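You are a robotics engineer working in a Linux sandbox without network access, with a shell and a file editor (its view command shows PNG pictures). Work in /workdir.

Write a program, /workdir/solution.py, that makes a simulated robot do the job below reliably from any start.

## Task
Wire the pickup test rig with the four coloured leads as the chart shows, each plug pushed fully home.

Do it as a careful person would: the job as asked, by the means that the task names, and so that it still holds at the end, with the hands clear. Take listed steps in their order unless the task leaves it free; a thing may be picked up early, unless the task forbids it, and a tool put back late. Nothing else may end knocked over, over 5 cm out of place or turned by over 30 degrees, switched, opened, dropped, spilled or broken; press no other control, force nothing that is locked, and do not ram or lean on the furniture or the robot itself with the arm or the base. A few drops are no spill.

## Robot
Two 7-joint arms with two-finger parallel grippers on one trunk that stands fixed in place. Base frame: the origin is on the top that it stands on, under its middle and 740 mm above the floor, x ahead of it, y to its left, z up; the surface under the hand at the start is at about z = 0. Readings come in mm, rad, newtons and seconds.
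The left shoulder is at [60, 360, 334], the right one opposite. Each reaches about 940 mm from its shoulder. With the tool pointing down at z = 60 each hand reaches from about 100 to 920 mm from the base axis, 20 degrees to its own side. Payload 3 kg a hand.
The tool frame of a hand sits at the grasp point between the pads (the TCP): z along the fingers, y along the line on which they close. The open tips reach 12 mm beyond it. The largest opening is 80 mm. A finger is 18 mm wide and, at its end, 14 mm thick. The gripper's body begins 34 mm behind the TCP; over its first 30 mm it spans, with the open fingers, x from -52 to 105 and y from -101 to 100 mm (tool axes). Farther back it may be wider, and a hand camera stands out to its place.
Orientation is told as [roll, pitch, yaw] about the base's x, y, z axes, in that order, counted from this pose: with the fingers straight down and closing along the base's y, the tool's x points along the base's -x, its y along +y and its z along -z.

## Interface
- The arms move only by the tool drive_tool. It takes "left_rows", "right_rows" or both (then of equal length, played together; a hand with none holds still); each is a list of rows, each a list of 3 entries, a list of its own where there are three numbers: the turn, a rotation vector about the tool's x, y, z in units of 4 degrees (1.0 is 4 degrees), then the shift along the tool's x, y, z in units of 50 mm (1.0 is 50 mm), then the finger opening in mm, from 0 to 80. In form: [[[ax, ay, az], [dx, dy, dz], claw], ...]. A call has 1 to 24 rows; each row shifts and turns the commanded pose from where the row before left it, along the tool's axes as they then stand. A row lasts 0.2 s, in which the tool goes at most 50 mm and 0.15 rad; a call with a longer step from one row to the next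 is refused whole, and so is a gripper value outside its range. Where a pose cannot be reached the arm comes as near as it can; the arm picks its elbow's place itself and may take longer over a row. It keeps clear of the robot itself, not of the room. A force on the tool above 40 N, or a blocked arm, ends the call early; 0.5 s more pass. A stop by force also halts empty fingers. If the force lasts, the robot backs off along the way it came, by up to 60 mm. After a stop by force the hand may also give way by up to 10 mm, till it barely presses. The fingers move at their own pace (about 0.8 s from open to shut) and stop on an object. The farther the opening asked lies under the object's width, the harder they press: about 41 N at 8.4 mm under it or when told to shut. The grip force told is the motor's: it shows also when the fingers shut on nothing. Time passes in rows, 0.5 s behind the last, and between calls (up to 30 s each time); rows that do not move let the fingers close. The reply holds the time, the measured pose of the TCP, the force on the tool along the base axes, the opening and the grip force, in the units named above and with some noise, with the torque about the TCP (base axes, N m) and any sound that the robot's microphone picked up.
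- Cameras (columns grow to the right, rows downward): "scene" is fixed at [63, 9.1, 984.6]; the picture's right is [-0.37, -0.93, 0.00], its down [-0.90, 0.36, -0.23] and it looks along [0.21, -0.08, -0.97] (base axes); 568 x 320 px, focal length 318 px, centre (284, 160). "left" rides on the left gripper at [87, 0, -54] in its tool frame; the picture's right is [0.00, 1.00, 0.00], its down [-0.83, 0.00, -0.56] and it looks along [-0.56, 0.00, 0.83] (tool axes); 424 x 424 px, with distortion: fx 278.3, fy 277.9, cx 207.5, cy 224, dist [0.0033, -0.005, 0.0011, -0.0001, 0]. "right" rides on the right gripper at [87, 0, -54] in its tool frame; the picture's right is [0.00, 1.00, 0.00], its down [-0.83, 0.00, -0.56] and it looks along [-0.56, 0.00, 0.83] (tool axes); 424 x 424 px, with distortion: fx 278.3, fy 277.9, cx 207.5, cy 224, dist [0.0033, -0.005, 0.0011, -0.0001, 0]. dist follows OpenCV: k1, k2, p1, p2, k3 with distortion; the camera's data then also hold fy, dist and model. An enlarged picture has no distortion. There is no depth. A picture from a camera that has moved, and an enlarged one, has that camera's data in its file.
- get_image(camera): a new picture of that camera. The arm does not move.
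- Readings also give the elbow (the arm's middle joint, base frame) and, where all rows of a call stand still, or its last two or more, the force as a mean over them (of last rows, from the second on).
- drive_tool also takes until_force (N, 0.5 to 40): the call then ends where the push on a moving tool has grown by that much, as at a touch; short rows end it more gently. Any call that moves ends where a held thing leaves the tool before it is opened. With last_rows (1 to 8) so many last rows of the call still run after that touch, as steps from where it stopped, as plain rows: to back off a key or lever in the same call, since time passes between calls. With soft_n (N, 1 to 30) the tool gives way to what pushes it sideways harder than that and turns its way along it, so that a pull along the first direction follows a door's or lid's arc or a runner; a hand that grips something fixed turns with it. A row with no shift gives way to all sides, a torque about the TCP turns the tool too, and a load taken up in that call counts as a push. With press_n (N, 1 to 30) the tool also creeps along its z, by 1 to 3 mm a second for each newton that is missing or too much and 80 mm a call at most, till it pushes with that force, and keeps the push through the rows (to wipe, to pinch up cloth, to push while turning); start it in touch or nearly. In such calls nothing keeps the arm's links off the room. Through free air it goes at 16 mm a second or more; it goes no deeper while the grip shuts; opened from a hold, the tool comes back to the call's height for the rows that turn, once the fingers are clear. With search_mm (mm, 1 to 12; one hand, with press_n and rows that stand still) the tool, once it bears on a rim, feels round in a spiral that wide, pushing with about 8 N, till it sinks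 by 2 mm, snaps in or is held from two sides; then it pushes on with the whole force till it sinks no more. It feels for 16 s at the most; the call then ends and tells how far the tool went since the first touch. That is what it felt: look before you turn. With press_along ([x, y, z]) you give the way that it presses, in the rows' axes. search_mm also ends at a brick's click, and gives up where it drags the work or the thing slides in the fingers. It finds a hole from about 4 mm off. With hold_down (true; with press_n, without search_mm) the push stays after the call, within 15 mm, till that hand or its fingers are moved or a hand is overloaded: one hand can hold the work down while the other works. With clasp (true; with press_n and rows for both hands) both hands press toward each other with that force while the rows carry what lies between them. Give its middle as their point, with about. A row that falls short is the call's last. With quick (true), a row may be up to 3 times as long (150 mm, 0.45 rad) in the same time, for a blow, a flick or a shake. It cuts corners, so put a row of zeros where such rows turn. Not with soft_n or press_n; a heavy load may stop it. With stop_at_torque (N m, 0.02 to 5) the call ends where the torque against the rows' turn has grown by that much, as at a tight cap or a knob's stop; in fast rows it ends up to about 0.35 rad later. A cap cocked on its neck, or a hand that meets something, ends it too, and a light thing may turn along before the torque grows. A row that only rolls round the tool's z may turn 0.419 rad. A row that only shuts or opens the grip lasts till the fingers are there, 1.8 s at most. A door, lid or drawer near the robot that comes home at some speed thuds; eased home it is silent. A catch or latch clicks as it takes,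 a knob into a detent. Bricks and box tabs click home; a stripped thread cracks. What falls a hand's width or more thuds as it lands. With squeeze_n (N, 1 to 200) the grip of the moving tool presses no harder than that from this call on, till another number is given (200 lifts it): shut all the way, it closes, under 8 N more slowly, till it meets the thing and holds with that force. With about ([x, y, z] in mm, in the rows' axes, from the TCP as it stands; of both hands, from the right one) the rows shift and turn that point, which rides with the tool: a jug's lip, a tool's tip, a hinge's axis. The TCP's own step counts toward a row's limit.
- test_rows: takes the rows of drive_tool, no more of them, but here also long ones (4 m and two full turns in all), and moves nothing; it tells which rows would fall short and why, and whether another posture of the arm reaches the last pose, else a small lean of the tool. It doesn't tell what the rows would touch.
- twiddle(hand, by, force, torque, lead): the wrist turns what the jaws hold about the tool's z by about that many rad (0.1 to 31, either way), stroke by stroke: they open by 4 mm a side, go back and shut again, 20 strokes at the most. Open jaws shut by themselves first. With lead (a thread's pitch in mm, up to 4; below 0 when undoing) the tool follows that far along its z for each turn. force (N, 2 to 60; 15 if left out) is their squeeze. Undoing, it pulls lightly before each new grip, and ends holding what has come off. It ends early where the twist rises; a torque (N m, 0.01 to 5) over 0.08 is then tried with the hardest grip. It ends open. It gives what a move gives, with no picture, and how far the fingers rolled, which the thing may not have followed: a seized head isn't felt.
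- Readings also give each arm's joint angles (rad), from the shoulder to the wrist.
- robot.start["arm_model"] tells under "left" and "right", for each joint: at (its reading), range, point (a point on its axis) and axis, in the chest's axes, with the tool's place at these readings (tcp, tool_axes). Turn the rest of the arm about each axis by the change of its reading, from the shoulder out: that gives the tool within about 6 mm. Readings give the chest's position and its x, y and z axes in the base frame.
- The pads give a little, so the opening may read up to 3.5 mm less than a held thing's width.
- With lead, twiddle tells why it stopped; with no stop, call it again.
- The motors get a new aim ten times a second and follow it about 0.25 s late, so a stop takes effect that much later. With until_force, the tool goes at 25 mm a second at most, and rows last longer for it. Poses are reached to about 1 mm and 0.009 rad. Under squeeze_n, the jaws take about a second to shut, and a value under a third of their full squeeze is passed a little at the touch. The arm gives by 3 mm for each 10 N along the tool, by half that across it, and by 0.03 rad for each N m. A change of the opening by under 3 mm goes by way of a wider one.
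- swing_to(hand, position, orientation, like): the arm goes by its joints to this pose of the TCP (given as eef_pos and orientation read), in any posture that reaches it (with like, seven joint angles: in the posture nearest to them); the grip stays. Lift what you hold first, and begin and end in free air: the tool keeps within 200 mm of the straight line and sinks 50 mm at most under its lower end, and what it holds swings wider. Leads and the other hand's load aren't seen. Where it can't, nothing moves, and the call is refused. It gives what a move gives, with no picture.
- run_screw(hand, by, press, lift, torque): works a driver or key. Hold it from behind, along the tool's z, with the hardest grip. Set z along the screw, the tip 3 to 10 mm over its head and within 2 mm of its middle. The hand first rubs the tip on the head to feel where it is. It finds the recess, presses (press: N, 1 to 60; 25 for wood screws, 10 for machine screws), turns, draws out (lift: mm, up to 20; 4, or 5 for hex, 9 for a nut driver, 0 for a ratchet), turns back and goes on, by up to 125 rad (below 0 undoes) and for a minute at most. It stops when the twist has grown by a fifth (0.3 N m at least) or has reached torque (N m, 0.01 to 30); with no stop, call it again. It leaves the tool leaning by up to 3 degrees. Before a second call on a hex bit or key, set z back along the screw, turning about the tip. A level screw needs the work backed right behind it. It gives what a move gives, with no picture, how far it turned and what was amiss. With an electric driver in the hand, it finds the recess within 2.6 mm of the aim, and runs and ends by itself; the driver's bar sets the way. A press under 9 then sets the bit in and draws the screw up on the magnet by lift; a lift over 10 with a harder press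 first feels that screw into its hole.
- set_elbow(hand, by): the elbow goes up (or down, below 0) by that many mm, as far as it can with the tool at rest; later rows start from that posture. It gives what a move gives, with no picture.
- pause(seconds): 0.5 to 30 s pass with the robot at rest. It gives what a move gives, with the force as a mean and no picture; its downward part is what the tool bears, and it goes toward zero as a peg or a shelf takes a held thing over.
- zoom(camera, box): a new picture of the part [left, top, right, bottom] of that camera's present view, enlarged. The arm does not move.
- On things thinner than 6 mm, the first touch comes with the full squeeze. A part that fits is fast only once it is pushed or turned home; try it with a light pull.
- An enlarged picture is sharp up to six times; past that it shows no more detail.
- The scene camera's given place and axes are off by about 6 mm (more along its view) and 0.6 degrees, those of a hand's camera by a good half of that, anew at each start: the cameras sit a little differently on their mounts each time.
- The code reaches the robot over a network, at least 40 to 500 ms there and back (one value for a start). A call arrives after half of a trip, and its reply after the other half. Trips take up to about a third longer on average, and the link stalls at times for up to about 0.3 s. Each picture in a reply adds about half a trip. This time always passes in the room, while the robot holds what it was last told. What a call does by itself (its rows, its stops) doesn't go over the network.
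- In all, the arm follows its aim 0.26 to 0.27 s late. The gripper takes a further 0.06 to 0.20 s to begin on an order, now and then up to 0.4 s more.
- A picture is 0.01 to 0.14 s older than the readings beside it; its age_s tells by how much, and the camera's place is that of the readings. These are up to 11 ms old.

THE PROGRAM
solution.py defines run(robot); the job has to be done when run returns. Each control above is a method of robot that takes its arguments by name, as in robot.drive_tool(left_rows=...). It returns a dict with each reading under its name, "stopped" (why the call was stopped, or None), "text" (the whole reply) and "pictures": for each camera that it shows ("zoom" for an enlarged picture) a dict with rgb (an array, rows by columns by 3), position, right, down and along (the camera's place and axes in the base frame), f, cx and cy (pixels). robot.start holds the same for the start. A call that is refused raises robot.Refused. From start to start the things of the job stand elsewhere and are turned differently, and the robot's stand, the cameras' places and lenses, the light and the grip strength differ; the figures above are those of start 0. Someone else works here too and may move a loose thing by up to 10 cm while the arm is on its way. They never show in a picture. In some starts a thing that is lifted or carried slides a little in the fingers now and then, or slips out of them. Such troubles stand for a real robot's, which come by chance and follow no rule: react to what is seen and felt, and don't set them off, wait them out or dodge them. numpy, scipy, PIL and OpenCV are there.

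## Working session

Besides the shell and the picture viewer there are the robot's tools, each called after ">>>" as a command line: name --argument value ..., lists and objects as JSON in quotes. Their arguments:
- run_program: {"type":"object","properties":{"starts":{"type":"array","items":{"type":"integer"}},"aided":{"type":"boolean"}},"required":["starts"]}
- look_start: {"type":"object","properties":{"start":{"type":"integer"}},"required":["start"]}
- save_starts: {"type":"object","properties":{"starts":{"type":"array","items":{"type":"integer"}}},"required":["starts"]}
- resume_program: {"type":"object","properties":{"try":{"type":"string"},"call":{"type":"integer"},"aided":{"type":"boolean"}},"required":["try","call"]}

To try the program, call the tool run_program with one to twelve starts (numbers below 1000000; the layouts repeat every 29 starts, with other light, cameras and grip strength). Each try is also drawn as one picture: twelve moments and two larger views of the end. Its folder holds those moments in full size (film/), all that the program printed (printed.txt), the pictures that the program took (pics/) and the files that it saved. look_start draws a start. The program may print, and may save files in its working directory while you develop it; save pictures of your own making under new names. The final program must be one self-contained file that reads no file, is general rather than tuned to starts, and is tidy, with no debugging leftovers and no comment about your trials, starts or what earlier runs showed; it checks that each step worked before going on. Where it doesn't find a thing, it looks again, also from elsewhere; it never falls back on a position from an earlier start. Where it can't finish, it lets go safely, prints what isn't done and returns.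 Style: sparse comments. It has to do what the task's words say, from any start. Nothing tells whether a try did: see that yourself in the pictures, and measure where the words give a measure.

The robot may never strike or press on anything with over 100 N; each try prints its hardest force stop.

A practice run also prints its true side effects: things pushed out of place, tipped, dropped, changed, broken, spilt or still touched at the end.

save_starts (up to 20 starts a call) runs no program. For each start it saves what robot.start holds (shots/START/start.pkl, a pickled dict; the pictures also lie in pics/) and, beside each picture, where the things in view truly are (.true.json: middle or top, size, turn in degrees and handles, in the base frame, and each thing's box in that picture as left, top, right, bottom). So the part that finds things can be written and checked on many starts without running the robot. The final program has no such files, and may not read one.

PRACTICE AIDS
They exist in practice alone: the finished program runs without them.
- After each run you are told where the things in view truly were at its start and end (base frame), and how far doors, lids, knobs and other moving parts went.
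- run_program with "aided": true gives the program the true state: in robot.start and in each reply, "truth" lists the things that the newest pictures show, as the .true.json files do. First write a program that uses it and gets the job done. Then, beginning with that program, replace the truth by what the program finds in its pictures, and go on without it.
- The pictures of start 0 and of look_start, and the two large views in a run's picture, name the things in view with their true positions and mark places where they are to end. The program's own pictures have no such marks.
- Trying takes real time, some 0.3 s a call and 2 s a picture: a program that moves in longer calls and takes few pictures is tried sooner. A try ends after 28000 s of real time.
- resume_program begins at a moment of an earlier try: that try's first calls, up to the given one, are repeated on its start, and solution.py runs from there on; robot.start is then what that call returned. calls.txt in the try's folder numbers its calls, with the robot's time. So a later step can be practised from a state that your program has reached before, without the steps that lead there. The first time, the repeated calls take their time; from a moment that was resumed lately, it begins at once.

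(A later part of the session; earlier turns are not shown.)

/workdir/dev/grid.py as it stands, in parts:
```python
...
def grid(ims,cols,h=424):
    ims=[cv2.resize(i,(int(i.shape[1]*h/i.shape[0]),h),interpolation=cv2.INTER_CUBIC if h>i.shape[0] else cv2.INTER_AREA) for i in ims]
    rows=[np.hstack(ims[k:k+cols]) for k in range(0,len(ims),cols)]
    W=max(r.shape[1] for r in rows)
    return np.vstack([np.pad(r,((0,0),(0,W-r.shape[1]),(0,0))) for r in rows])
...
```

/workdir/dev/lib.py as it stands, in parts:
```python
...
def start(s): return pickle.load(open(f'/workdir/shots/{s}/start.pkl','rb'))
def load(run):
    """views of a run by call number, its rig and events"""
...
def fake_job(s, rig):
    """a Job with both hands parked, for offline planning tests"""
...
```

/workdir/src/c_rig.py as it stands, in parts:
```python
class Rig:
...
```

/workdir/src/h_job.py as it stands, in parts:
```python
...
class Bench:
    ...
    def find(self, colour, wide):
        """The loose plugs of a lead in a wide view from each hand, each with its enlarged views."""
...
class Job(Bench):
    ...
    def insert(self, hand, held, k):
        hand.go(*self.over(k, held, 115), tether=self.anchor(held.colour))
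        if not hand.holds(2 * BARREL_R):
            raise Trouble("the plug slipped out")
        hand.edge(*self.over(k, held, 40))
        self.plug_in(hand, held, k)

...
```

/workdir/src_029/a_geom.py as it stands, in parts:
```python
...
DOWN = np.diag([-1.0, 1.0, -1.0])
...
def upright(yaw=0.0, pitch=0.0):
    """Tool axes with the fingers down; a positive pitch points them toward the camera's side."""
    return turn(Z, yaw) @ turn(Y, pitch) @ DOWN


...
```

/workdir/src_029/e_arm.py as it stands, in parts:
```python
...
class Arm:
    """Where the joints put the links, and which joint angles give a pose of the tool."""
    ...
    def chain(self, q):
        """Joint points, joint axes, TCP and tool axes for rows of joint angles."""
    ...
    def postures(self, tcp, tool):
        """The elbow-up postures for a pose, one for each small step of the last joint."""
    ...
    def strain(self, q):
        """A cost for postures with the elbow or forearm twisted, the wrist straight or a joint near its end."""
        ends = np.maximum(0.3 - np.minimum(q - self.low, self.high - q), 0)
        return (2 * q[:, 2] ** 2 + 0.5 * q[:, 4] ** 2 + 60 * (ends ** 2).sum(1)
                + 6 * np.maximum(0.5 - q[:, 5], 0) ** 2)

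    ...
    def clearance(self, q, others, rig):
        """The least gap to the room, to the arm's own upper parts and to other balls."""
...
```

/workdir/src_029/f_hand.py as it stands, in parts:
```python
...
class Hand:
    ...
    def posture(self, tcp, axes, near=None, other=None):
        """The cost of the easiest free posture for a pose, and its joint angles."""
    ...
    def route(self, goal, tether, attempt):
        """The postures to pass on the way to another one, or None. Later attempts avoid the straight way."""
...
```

View /workdir/runs/030_start1001/film.png

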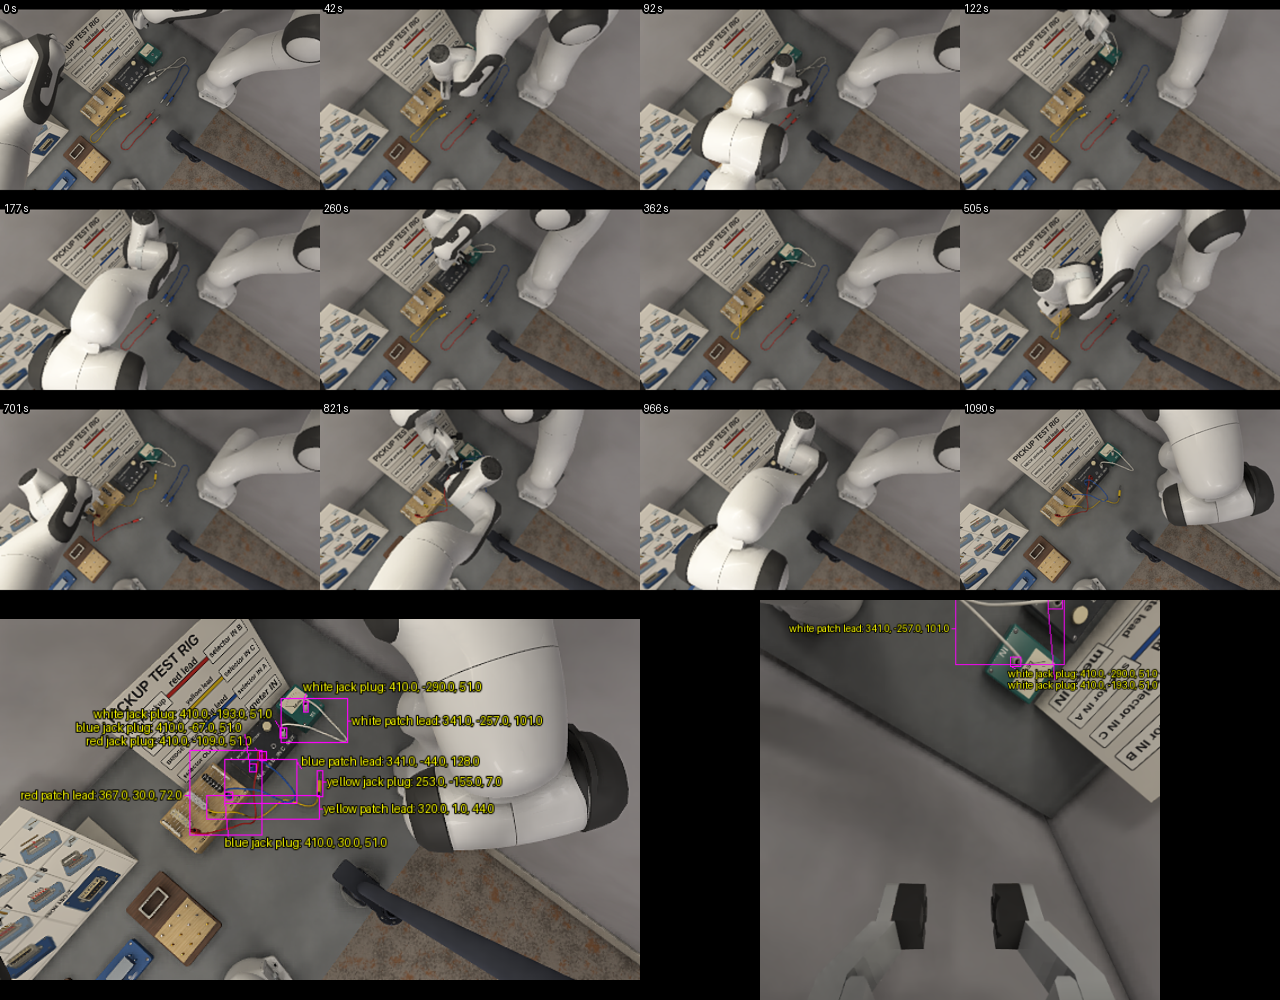

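View /workdir/runs/030_start1007/film.png

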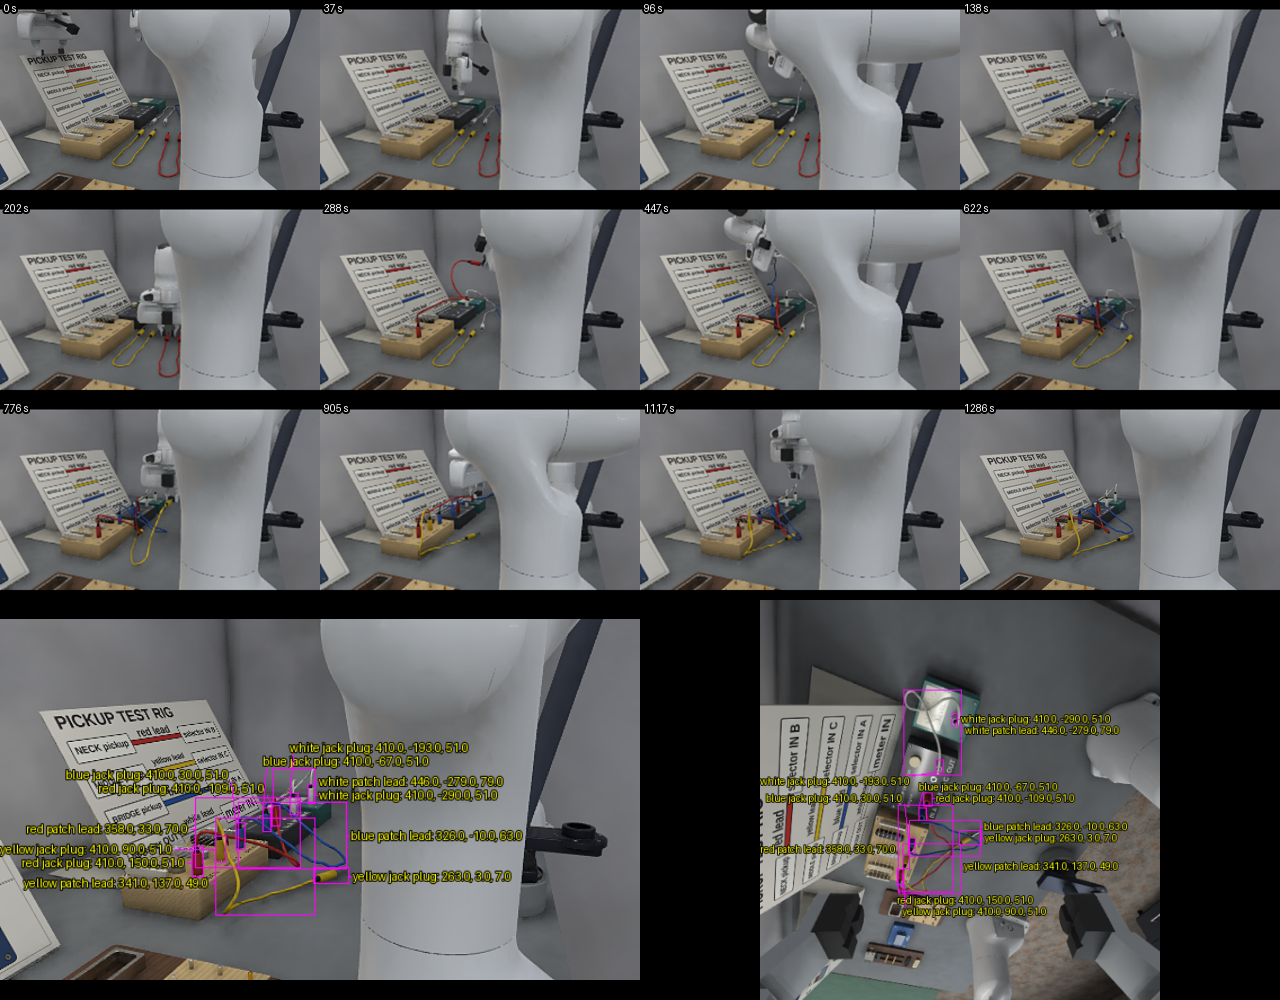

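```bash
cd /workdir && cp solution.py final_030.py && cat > solution.py <<'EOF'
def run(robot):
    r = robot.start
    print({k: v for k, v in r.items() if k.startswith('right_') or k == 'stopped'}, r['left_joint angles'])
EOF
cat dev/lib.py; ls shots | tr '\n' ' '
```

```text
import sys,pickle,time,json,glob,os
exec(''.join(open(f).read() for f in sorted(glob.glob('/workdir/src/*.py'))))
sys.path.insert(0,'/workdir/dev'); from grid import grid
np.set_printoptions(precision=2,suppress=True,linewidth=190)
def start(s): return pickle.load(open(f'/workdir/shots/{s}/start.pkl','rb'))
def load(run):
    """views of a run by call number, its rig and events"""
    d=pickle.load(open(f'/workdir/runs/{run}/dbg.pkl','rb')); files=sorted(glob.glob(f'/workdir/runs/{run}/pics/*_zoom.png'),key=lambda f:int(os.path.basename(f).split('_')[0]))
    cams={}
    for h,c in d['cams'].items(): cams[h]=Camera.__new__(Camera); vars(cams[h]).update(c)
    V={}
    for m,f in zip(d['views'],files[len(files)-len(d['views']):]):
        v=View(dict(rgb=cv2.imread(f)[...,::-1].copy(),f=m['f'],cx=m['centre'][0],cy=m['centre'][1]),cams[m['hand']],m['hands']); v.meta=m; v.file=f; V[m['n']]=v
    return V,d['rig'] and Rig(*d['rig']),d['events']
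def P(d): return Plug(d['colour'],d['middle'],d['axis'],d['score'])
def draw(v,plugs,size=None):
    im=v.rgb[...,::-1].copy()
    for i,p in enumerate(plugs):
        col=[(0,255,0),(255,0,255),(255,255,0)][i%3]
        a,b=outline_probes(0); pts=v.project(probe_points(v,p.middle[None],p.axis[None],np.vstack([a,[[TIP,0,0,0],[TAIL,0,0,0]]]))[0])
        for x in pts: cv2.circle(im,tuple(np.round(x).astype(int)),1,col,-1)
    return im
def fake_job(s, rig):
    """a Job with both hands parked, for offline planning tests"""
    class R: pass
    r=R(); r.start=dict(start(s)); job=Job(r); bot=job.bot; bot.rig=rig
    for h in bot.hands:
        q=h.arm.postures(*h.parking); q=q[h.arm.strain(q).argmin()]
        bot.reading[h.name+'_joint angles']=q; bot.reading[h.name+'_eef_pos']=h.parking[0]
    return job
0 1 10 11 12 13 14 15 16 17 18 19 2 20 21 22 23 24 25 26 27 28 29 3 30 4 5 6 7 8 9 
```

>>> resume_program --try "030_start1002" --call 117

```text
start 1002: the program ran to its end; ended at 198 s after 0 calls; force stops 0; side effects: none; picture: runs/031_start1002/film.png
truly, at the start (base frame, mm): red patch lead middle [264.0, 74.0, 5.0]; red jack plug middle [176.0, -34.0, 7.0], turned -27.0 degrees; red jack plug middle [214.0, -50.0, 7.0], turned -34.0 degrees; yellow patch lead middle [301.0, 125.0, 4.0]; yellow jack plug middle [319.0, -11.0, 7.0], turned -170.0 degrees; yellow jack plug middle [358.0, 1.0, 7.0], turned -162.0 degrees; blue patch lead middle [217.0, -427.0, 3.0]; blue jack plug middle [213.0, -290.0, 7.0], turned -16.0 degrees; blue jack plug middle [253.0, -294.0, 7.0], turned -28.0 degrees; white patch lead middle [288.0, -323.0, 3.0]; white jack plug middle [321.0, -189.0, 7.0], turned -35.0 degrees; white jack plug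 middle [355.0, -210.0, 7.0], turned 153.0 degrees; wiring chart middle [626.0, -144.0, 133.0], turned -89.0 degrees
truly, at the end (base frame, mm): red patch lead middle [264.0, 74.0, 5.0]; red jack plug middle [176.0, -34.0, 7.0], turned -27.0 degrees; red jack plug middle [214.0, -50.0, 7.0], turned -34.0 degrees; yellow patch lead middle [301.0, 125.0, 4.0]; yellow jack plug middle [319.0, -11.0, 7.0], turned -170.0 degrees; yellow jack plug middle [358.0, 1.0, 7.0], turned -162.0 degrees; blue patch lead middle [217.0, -427.0, 3.0]; blue jack plug middle [213.0, -290.0, 7.0], turned -16.0 degrees; blue jack plug middle [253.0, -294.0, 7.0], turned -28.0 degrees; white patch lead middle [352.0, -286.0, 38.0]; white jack plug middle [280.0, -150.0, 7.0], turned 22.0 degrees; wiring chart middle [626.0, -144.0, 133.0], turned -89.0 degrees
{'stopped': None, 'right_eef_pos': [265.2, -158.6, 205.3], 'right_orientation': [0.003, 0.0, 3.136], 'right_force': [1.2, -0.4, 0.5], 'right_ft_torque': [-0.02, -0.01, -0.02], 'right_finger_gap': 44.3, 'right_grip_force': 0.1, 'right_joint angles': [2.855, 1.403, -1.923, 2.916, 1.187, 1.484, -3.211], 'right_elbow': [-215.8, -200.7, 415.9]} [0.045, -0.613, 0.028, 2.224, 0.016, 1.529, -1.852]
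```

>>> save_starts --starts '[1001,1002]'

```text
shots/1001: start.pkl, pics/000_scene.true.json, pics/000_right.true.json, pics/000_left.true.json
shots/1002: start.pkl, pics/000_scene.true.json, pics/000_right.true.json, pics/000_left.true.json
```

```bash
cd /workdir && cat > dev/t30.py <<'EOF'
import re,glob,numpy as np,collections
rows=[]
for f in glob.glob('runs/02[3469]_start*/log.txt'):
    last={}
    for l in open(f):
        m=re.match(r'\s*(\d+)\s+[\d.]+\s+\. ([lr]) (\d+) (.*?)\[([^\]]*)\] F .* q \[([^\]]*)\]',l)
        if not m: continue
        q=np.array(m[6].split(),float); h=m[2]; p=np.array(re.findall(r'\[([^\]]*)\] F',l)[0].split(),float)
        if h in last and int(m[3])>0:
            q0,p0=last[h]; rows.append((f[5:-8],int(m[1]),h,max(q0[3],q[3]),q0,q,np.linalg.norm(p-p0),p))
        last[h]=(q,p)
by=collections.defaultdict(list)
for r in rows:
    if r[6]>30: by[r[3]].append(abs(r[5][2]-r[4][2]))
for k in sorted(by):
    if k>2.3: print(k,len(by[k]),np.percentile(by[k],[50,90,100]).round(1))
for r in rows:
    if abs(r[5][2])>1.2: print(r[0],r[1],r[2],r[4],r[5],round(r[6]),r[7])
EOF
python3 dev/t30.py | head -40; python3 - <<'EOF'
import sys
exec(open('/workdir/dev/lib.py').read())
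a=Arm(start(1002),'right'); print(a.low,a.high)
for z in (23,60,100,150,205):
    q=a.postures(np.array([265.2,-158.6,z]),upright(180)); c=a.strain(q); print(z,q[c.argmin()],c.min())
EOF
```

```text
2.4 170 [0.  0.1 0.2]
2.5 203 [0.  0.1 0.2]
2.6 202 [0.  0.1 0.2]
2.7 189 [0.  0.1 0.3]
2.8 105 [0.  0.1 0.3]
2.9 55 [0.1 0.2 0.6]
3.0 4 [0.2 0.4 0.4]
[-2.86 -1.73 -2.86  0.1  -2.86 -0.58 -3.65] [2.86 1.73 2.86 3.04 2.86 3.12 2.08]
23 [ 0.09  0.31  0.35  2.83 -1.44  0.11 -1.27] 2.7513511485669806
60 [-0.84  0.39  1.24  2.91 -1.33  0.38 -1.45] 5.909824174813889
100 [ 1.51  0.29 -0.88  2.56 -2.61 -0.45  0.17] 12.289236352267213
150 [-0.12 -0.8   1.2   2.99  1.07  0.86 -3.07] 7.18476100583385
205 [ 1.43 -0.83 -0.82  2.99 -0.73  0.94 -1.85] 5.349018823107748
```

```bash
cd /workdir && cat > dev/t31.py <<'EOF'
import sys,glob,cv2,os
sys.path.insert(0,'dev'); from grid import grid
run=sys.argv[1]; lo=int(sys.argv[2]); hi=int(sys.argv[3])
L=[l.split() for l in open(f'runs/{run}/calls.txt')]
s=''.join({'drive_tool':'d','zoom':'z','swing_to':'S'}.get(l[3],'?') for l in L)
files=sorted(glob.glob(f'runs/{run}/pics/*_zoom.png'),key=lambda f:int(os.path.basename(f).split('_')[0]))
zs=[i for i,c in enumerate(s) if c=='z']; F=dict(zip(zs,files)); print(len(zs),len(files))
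ims=[]
for i in zs:
    if lo<=i+1<=hi and s[i-3:i]=='SdS' and s[i+1]!='z':
        im=cv2.imread(F[i]); j=s.find('z',i+1); cv2.putText(im,f'{i+1} {s[i+1:j][:22]}',(5,25),0,0.8,(0,255,0),2); ims.append(im)
cv2.imwrite('v/t.png',grid(ims,5,270))
EOF
python3 dev/t31.py 030_start1007 150 820
```

```text
393 393
```

View /workdir/v/t.png

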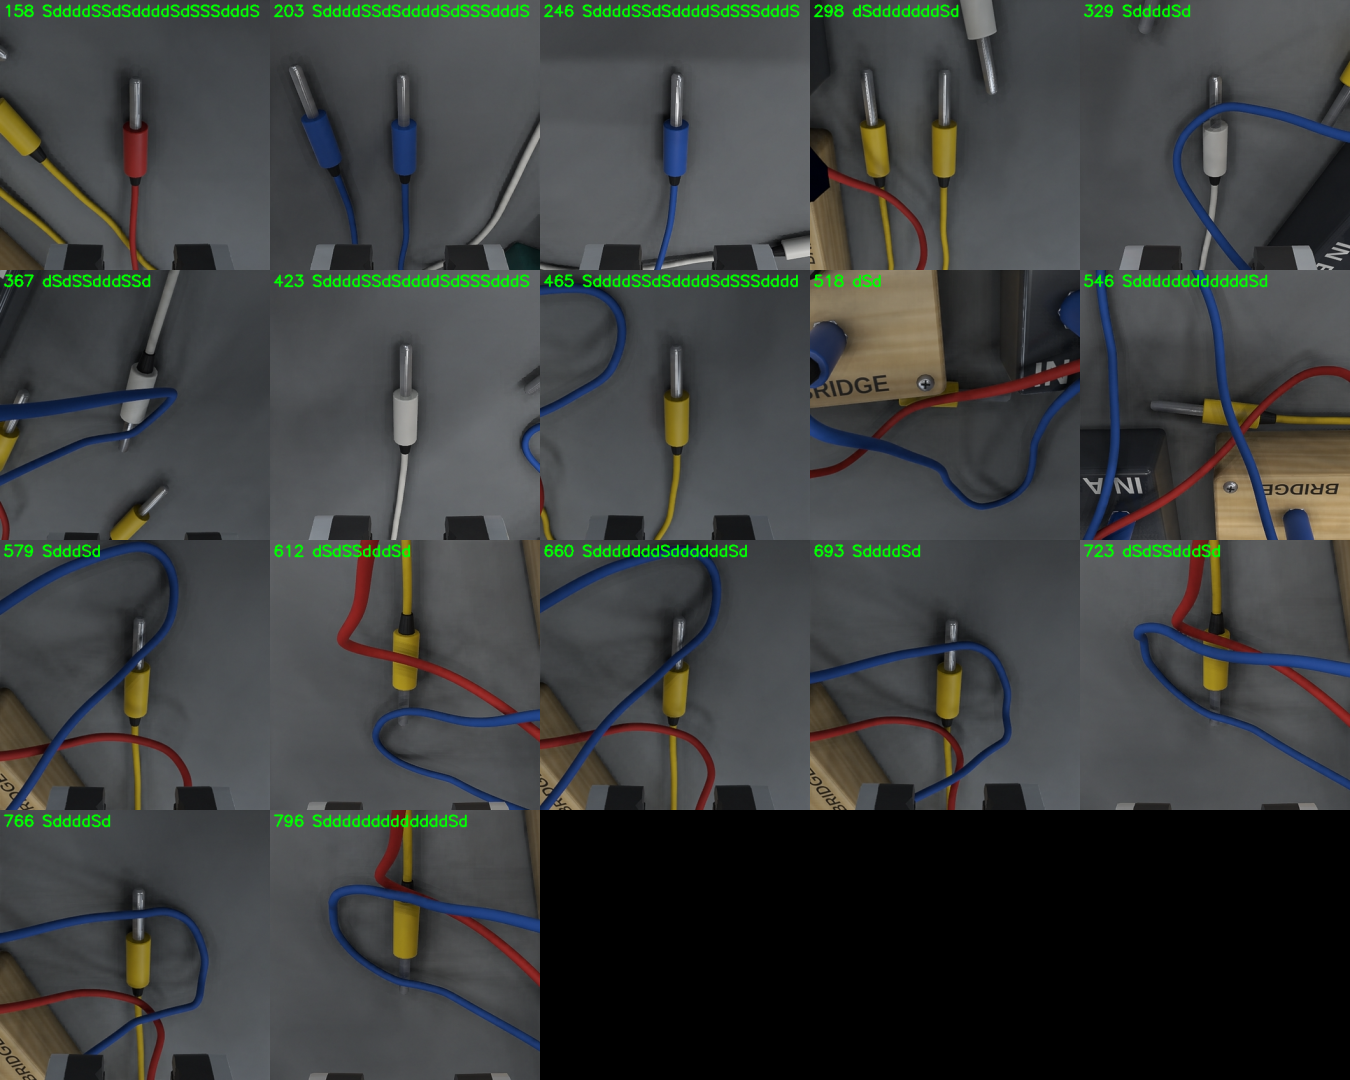

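```bash
cd /workdir && python3 dev/t31.py 030_start1001 100 560 && cp v/t.png v/t1001.png && python3 dev/t31.py 030_start1003 40 980
```

```text
250 250
400 400
```

View /workdir/v/t1001.png

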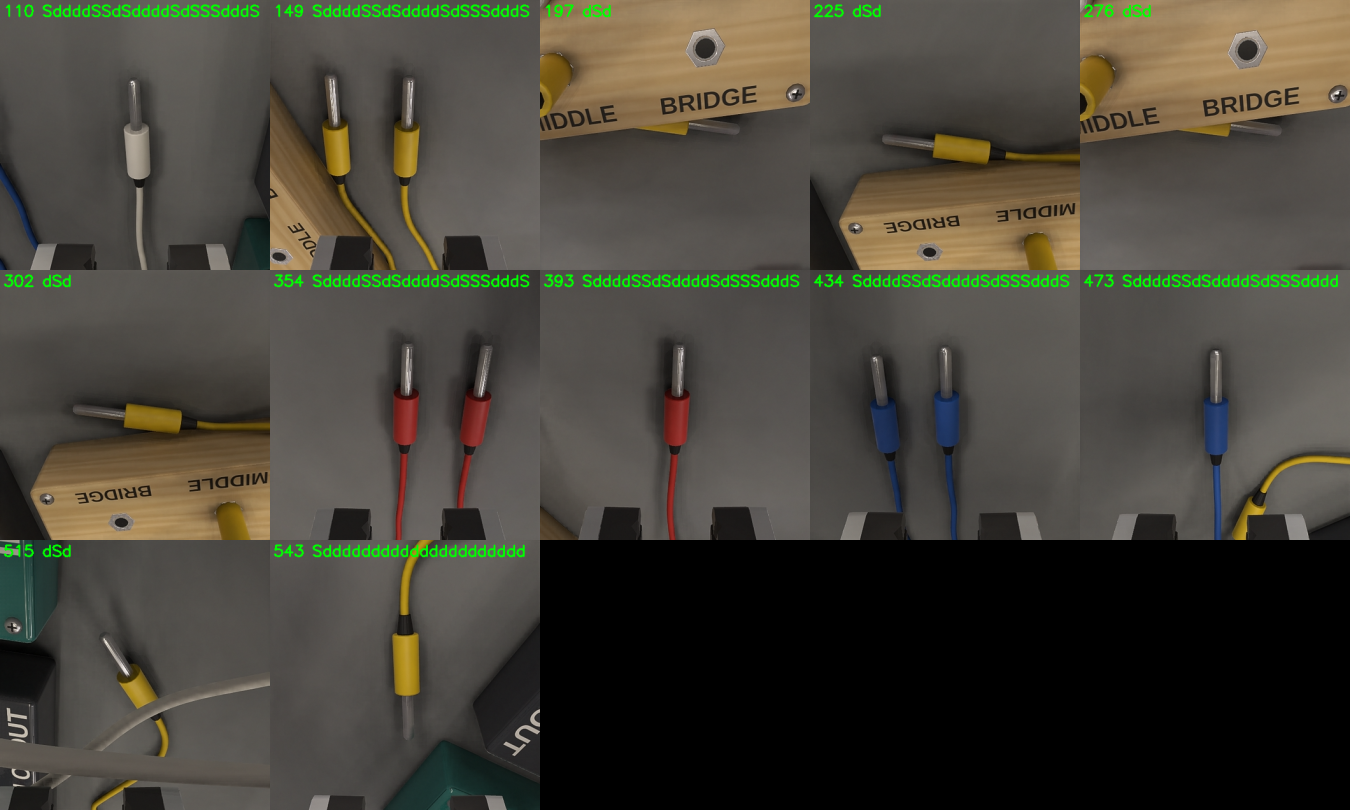

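View /workdir/v/t.png

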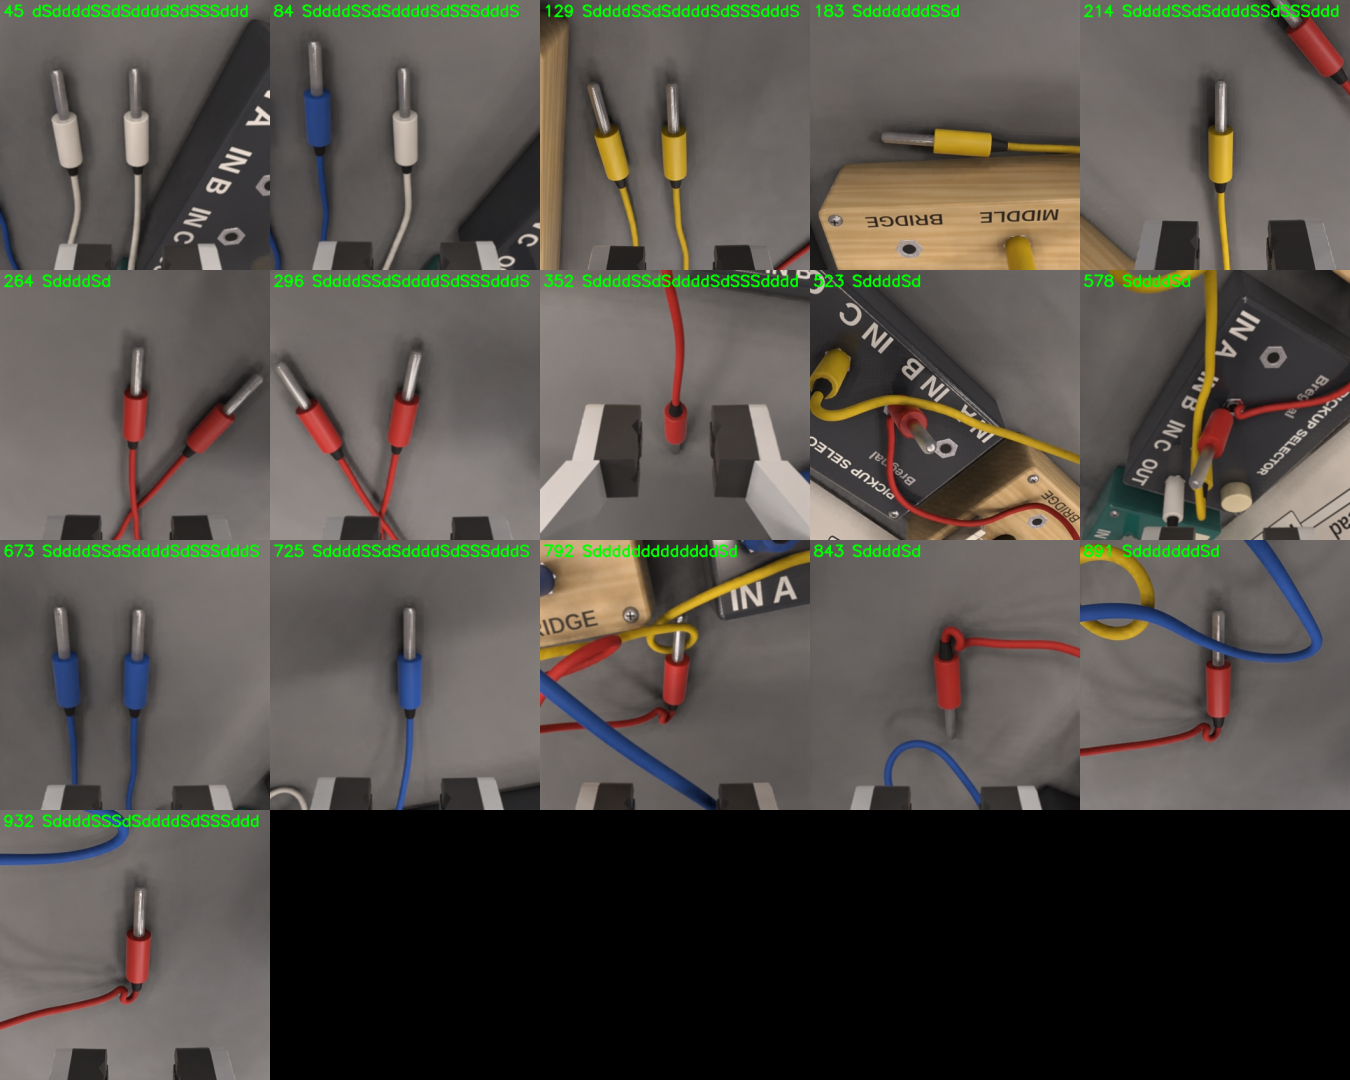

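```bash
cd /workdir
python3 - <<'EOF'
import glob,os,sys,cv2
sys.path.insert(0,'dev'); from grid import grid
L=[l.split() for l in open('runs/030_start1003/calls.txt')]
s=''
for l in L[295:470]:
    if int(l[0])%20==0: s+=' [%s|%d]'%(l[0],float(l[1]))
    s+={'drive_tool':'d','zoom':'z','swing_to':'S'}.get(l[3],'?')
print(s)
print([(l[0],round(float(l[1])-float(p[1]),1)) for p,l in zip(L[351:400],L[352:401]) if l[3]!='zoom'])
F={int(os.path.basename(f).split('_')[0]):f for f in glob.glob('runs/030_start1003/pics/*_zoom.png')}
ks=[k for k in sorted(F) if 330<k<420]; print(ks)
ims=[]
for k in ks[::2][:15]:
    im=cv2.imread(F[k]); cv2.putText(im,str(k),(5,25),0,0.8,(0,255,0),2); ims.append(im)
cv2.imwrite('v/t.png',grid(ims,5,260))
EOF
cat > dev/x4.py <<'EOF'


def run(robot):
    base = pickle.load(open('/workdir/shots/1002/start.pkl', 'rb')) if False else None
    r = robot.start
    print(list(r)[:30])
    for by in (150, 400):
        r = robot.set_elbow(hand='right', by=by)
        print(r['right_joint angles'], r['right_elbow'], r['right_eef_pos'], r['stopped'], r['text'][-200:])
EOF
cp dev/x4.py solution.py
```

```text
zSdd [300|623]ddSSdSddddSdSSSdddSd [320|678]SdzzzzSSzSSzzSzSzzzz [340|710]SSzzzzzzSSdSzSddddSS [360|750]dSddddSdSSSddddSdddS [380|796]dddSdSdzzzzSzSzSSSzS [400|842]SzSzzSzSzzzzzzzzSzzz [420|869]zzzSzzzzSzSzSSSzSSSz [440|908]SzzSzSzzzzzzzzSzzzzz [460|932]zzzSzSdSSdd
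[('353', 2.7), ('354', 1.9), ('355', 1.3), ('356', 3.3), ('357', 3.8), ('358', 4.1), ('359', 2.9), ('360', 1.6), ('361', 1.2), ('362', 2.5), ('363', 1.5), ('364', 1.4), ('365', 1.8), ('366', 5.0), ('367', 1.5), ('368', 4.0), ('369', 1.4), ('370', 1.2), ('371', 1.9), ('372', 4.6), ('373', 3.7), ('374', 2.7), ('375', 1.2), ('376', 1.3), ('377', 3.6), ('378', 2.4), ('379', 1.2), ('380', 1.3), ('381', 3.7), ('382', 2.2), ('383', 1.4), ('384', 5.3), ('385', 4.2), ('386', 1.7), ('391', 4.6), ('393', 4.0), ('395', 2.3), ('396', 2.3), ('397', 3.0), ('399', 4.4), ('400', 4.0)]
[331, 332, 333, 339, 367, 368, 369, 370, 373, 376, 377, 379, 381, 382, 384, 385, 388, 389, 390, 391, 392, 393, 398]
```

View /workdir/v/t.png

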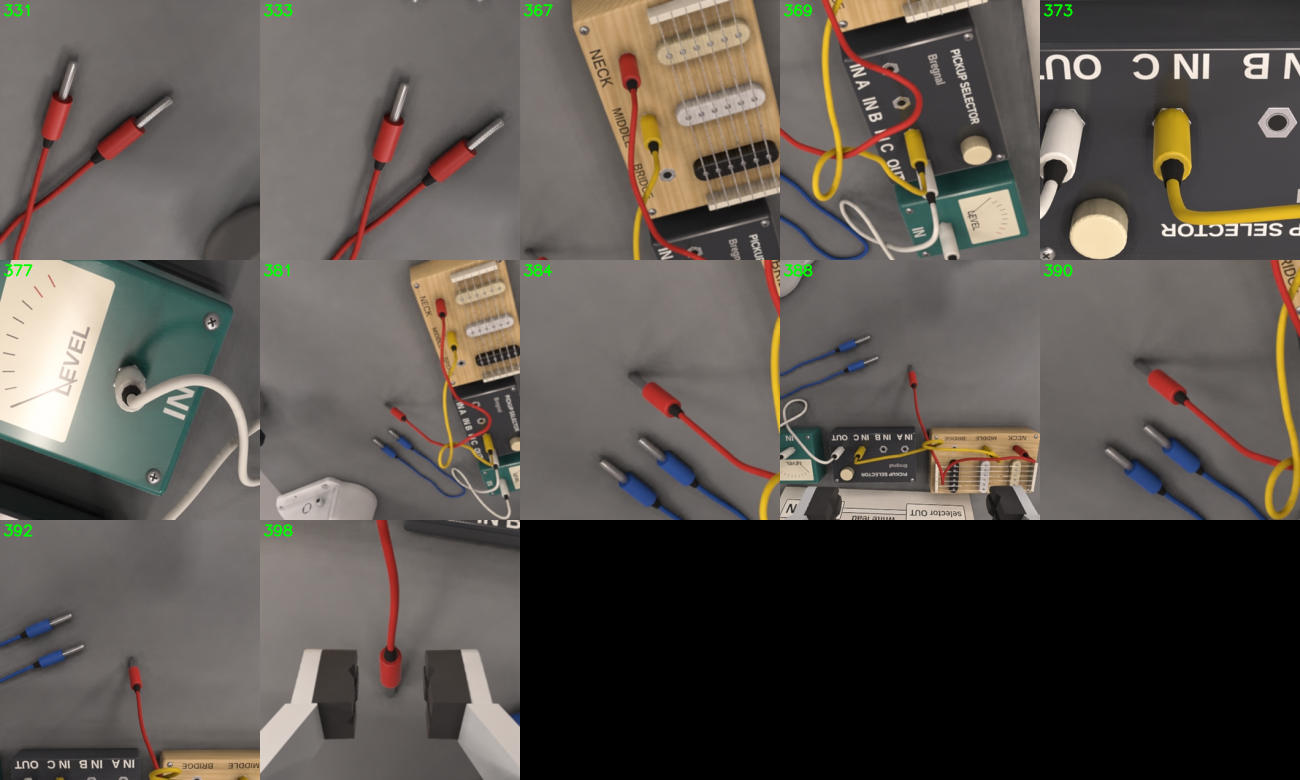

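>>> resume_program --try "030_start1002" --call 117

```text
start 1002: the program ran to its end; ended at 200 s after 2 calls; force stops 0; side effects: none; picture: runs/033_start1002/film.png
truly, at the start (base frame, mm): red patch lead middle [264.0, 74.0, 5.0]; red jack plug middle [176.0, -34.0, 7.0], turned -27.0 degrees; red jack plug middle [214.0, -50.0, 7.0], turned -34.0 degrees; yellow patch lead middle [301.0, 125.0, 4.0]; yellow jack plug middle [319.0, -11.0, 7.0], turned -170.0 degrees; yellow jack plug middle [358.0, 1.0, 7.0], turned -162.0 degrees; blue patch lead middle [217.0, -427.0, 3.0]; blue jack plug middle [213.0, -290.0, 7.0], turned -16.0 degrees; blue jack plug middle [253.0, -294.0, 7.0], turned -28.0 degrees; white patch lead middle [288.0, -323.0, 3.0]; white jack plug middle [321.0, -189.0, 7.0], turned -35.0 degrees; white jack plug middle [355.0, -210.0, 7.0], turned 153.0 degrees; wiring chart middle [626.0, -144.0, 133.0], turned -89.0 degrees
truly, at the end (base frame, mm): red patch lead middle [264.0, 74.0, 5.0]; red jack plug middle [176.0, -34.0, 7.0], turned -27.0 degrees; red jack plug middle [214.0, -50.0, 7.0], turned -34.0 degrees; yellow patch lead middle [301.0, 125.0, 4.0]; yellow jack plug middle [319.0, -11.0, 7.0], turned -170.0 degrees; yellow jack plug middle [358.0, 1.0, 7.0], turned -162.0 degrees; blue patch lead middle [217.0, -427.0, 3.0]; blue jack plug middle [213.0, -290.0, 7.0], turned -16.0 degrees; blue jack plug middle [253.0, -294.0, 7.0], turned -28.0 degrees; white patch lead middle [352.0, -286.0, 38.0]; white jack plug middle [410.0, -243.0, 51.0], turned 92.0 degrees; white jack plug middle [280.0, -150.0, 7.0], turned 22.0 degrees; wiring chart middle [626.0, -144.0, 133.0], turned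 -89.0 degrees
['stopped', 'text', 'clock', 'left_eef_pos', 'left_orientation', 'left_force', 'left_ft_torque', 'left_finger_gap', 'left_grip_force', 'left_joint angles', 'left_elbow', 'right_eef_pos', 'right_orientation', 'right_force', 'right_ft_torque', 'right_finger_gap', 'right_grip_force', 'right_joint angles', 'right_elbow', "right joints allow a turn about the tool's z of", 'chest position', 'chest axes', 'pictures', 'arm_model']
[2.855, 1.403, -1.923, 2.916, 1.187, 1.484, -3.211] [-215.8, -200.7, 415.9] [265.2, -158.4, 205.2] None ight_elbow: [-215.8, -200.7, 415.9]
right hand out of reach, approached as far as the arm can: row 1
chest position: [-0.1, -0.0, 334.1]
chest axes: [[1.0, 0.0, 0.0], [0.0, 1.0, 0.0], [0.0, 0.0, 1.0]]
[2.855, 1.403, -1.923, 2.916, 1.187, 1.484, -3.211] [-215.8, -200.7, 415.9] [265.2, -158.5, 205.2] None ight_elbow: [-215.8, -200.7, 415.9]
right hand out of reach, approached as far as the arm can: row 1
chest position: [-0.1, -0.0, 334.1]
chest axes: [[1.0, 0.0, 0.0], [0.0, 1.0, 0.0], [0.0, 0.0, 1.0]]
```

```bash
cd /workdir && cat > dev/t32.py <<'EOF'
exec(open('/workdir/dev/lib.py').read())
import re
job=fake_job(1002,Rig(410,-120,0)); H={'left':job.bot.left,'right':job.bot.right}
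def column(h,tcp,axes):
    c,q=h.posture(tcp,axes); out=[c]; q4=[q[3]] if q is not None else [0]; dq=[0]
    for z in np.linspace(tcp[2],205,5)[1:]:
        if q is None: return np.inf,0,0
        c,n=h.posture(np.r_[tcp[:2],z],axes,q)
        if n is None: return np.inf,0,0
        dq.append(abs(n-q).max()); q=n; out.append(c); q4.append(q[3])
    return max(out[1:]),max(q4),max(dq)
print(column(H['right'],np.array([265.2,-158.6,23]),upright(180)))
for yaw in (150,-150,120,-120): print(yaw,column(H['right'],np.array([255,-150,13.]),upright(yaw)))
R=[]
for f in glob.glob('runs/02[469]_start*/log.txt'):
    L=open(f).read().split('\n')
    for i,l in enumerate(L):
        m=re.search(r'> take \[<G (\w+) \[([^\]]*)\] \(.*?array\(\[([^\]]*)\]',l)
        if m:
            tcp=np.array(m[2].split(),float); axes=Rotation.from_euler('xyz',[float(x) for x in m[3].split(',')],True).as_matrix()@DOWN
            Q=[np.array(re.search(r' q \[([^\]]*)\]',x)[1].split(),float) for x in L[i:i+12] if re.search(r'\. %s .* q \['%m[1][0],x)][:6]
            R.append((column(H[m[1]],tcp,axes),f[5:-8],m[1],tcp,np.ptp(Q,0).max() if Q else 0))
A=np.array([r[0] for r in R]); print(len(R)); print(np.percentile(A,[50,90,97,99,100],axis=0))
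for r in sorted(R,key=lambda r:-r[0][0])[:12]: print(np.array(r[0]),*r[1:])
EOF
python3 dev/t32.py
```

```text
(np.float64(149.5323967173453), np.float64(2.983230710651039), np.float64(3.7034294858910277))
150 (np.float64(154.14356074372137), np.float64(2.97224117203709), np.float64(3.5907777852462064))
-150 (np.float64(155.66501002611403), np.float64(2.985657274451727), np.float64(3.790344599034086))
120 (np.float64(150.14686665020628), np.float64(2.984151289145417), np.float64(3.749137641406798))
-120 (inf, 0, 0)
321
[[0.26 2.43 0.13]
 [1.02 2.79 0.19]
 [3.84 2.87 0.51]
 [7.29 2.92 0.75]
 [8.83 2.94 0.86]]
[8.83 2.94 0.82] 026_start24 right [ 363.7 -226.5   13.4] 0.8
[8.63 2.92 0.86] 029_start36 right [155.3 -36.   13.4] 1.0
[7.5  2.93 0.76] 026_start6 right [ 295.8 -121.7   13.4] 1.7
[7.37 2.93 0.76] 026_start35 right [ 298.2 -123.3   13.4] 1.7
[6.99 2.92 0.71] 026_start64 right [ 296.4 -119.2   13.4] 1.6
[6.98 2.92 0.71] 029_start93 right [ 297.6 -121.    13.4] 0.9
[5.82 2.9  0.66] 024_start14 right [219.  -55.7  13.4] 1.9
[4.36 2.88 0.54] 026_start25 right [292.3 -95.9  13.4] 1.4
[4.15 2.87 0.52] 029_start45 right [264.1 -70.8  13.4] 0.9
[3.89 2.87 0.51] 024_start11 right [235.3 -53.1  13.4] 1.5
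[3.8  2.87 0.51] 024_start9 right [208.6 -40.3  13.4] 0.7
[3.43 2.86 0.47] 029_start46 right [264.7 -66.9  13.4] 0.7999999999999999
```

```bash
cd /workdir && cat > dev/t33.py <<'EOF'
exec(open('/workdir/dev/lib.py').read())
job=fake_job(1002,Rig(410,-120,0)); h=job.bot.right
q=np.array([2.855, 1.403, -1.923, 2.916, 1.187, 1.484, -3.211]); job.bot.reading['right_joint angles']=q
goal=h.posture(*h.parking)[1]; print(goal,h.clearance(np.array([q,goal])))
path=np.linspace(q,goal,12); T=h.arm.chain(path)[2]
for a,b,c in zip(path,T,h.clearance(path)): print(a,b,round(c))
t=time.time(); print([h.route(goal,None,a) for a in range(5)],time.time()-t)
EOF
python3 dev/t33.py
```

```text
[ 0.06 -0.61  0.02  2.22  0.01  1.53 -1.85] [50.25 43.94]
[ 2.85  1.4  -1.92  2.92  1.19  1.48 -3.21] [ 265.04 -158.51  205.09] 50
[ 2.6   1.22 -1.75  2.85  1.08  1.49 -3.09] [ 267.93 -206.96  152.88] 11
[ 2.35  1.04 -1.57  2.79  0.97  1.49 -2.96] [ 251.81 -237.77  114.55] -20
[ 2.09  0.85 -1.39  2.73  0.87  1.5  -2.84] [ 231.08 -245.85   92.1 ] -1
[ 1.84  0.67 -1.22  2.66  0.76  1.5  -2.72] [ 219.43 -234.09   86.55] 16
[ 1.58  0.49 -1.04  2.6   0.65  1.5  -2.59] [ 226.24 -211.48   98.31] 63
[ 1.33  0.3  -0.86  2.54  0.54  1.51 -2.47] [ 254.46 -190.07  127.55] 62
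[ 1.08  0.12 -0.69  2.47  0.44  1.51 -2.34] [ 300.   -181.6   174.17] 102
[ 0.82 -0.06 -0.51  2.41  0.33  1.52 -2.22] [ 352.63 -194.06  237.52] 62
[ 0.57 -0.25 -0.34  2.35  0.22  1.52 -2.1 ] [ 398.4  -228.83  315.76] 27
[ 0.31 -0.43 -0.16  2.29  0.12  1.53 -1.97] [ 423.63 -278.99  405.25] 20
[ 0.06 -0.61  0.02  2.22  0.01  1.53 -1.85] [ 420.   -330.01  500.  ] 44
[None, None, None, None, None] 1.0656452178955078
```

```bash
cd /workdir && python3 - <<'EOF'
import re,glob,numpy as np,collections
C=collections.Counter(); D=[]
for f in glob.glob('runs/02[69]_start*/log.txt'):
    L=open(f).read().split('\n')
    for i,l in enumerate(L):
        if '> plug_in' in l:
            M=[x for x in L[i+1:i+5] if ' . ' in x]
            z=[float(re.findall(r'\[([^\]]*)\] F',x)[0].split()[2]) for x in M[:2]]
            C[('stopped' in M[1],int((z[0]-6-z[1])//2*2),'search' in M[2])]+=1
for k in sorted(C): print(k,C[k])
EOF
grep -h "!! take\|!! look_again\|!! lift\|!! hand_over\|!! insert" runs/02[469]_start*/log.txt | cut -c11- | sed 's/^ *//' | sort | uniq -c
```

```text
(False, 10, False) 1
(False, 12, False) 26
(True, -6, True) 13
(True, -4, True) 7
(True, -2, True) 8
(True, 0, True) 1
(True, 6, False) 8
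(True, 8, False) 106
(True, 10, False) 21
(True, 12, False) 4
(True, 14, False) 1
      1 !! hand_over the plug slipped out
      1 !! look_again the left arm found no way
      3 !! look_again the plug is not where it was seen
      4 !! look_again there is no room for the fingers
      1 !! take the fingers came down on something
      2 !! take the fingers did not close on what they should
```

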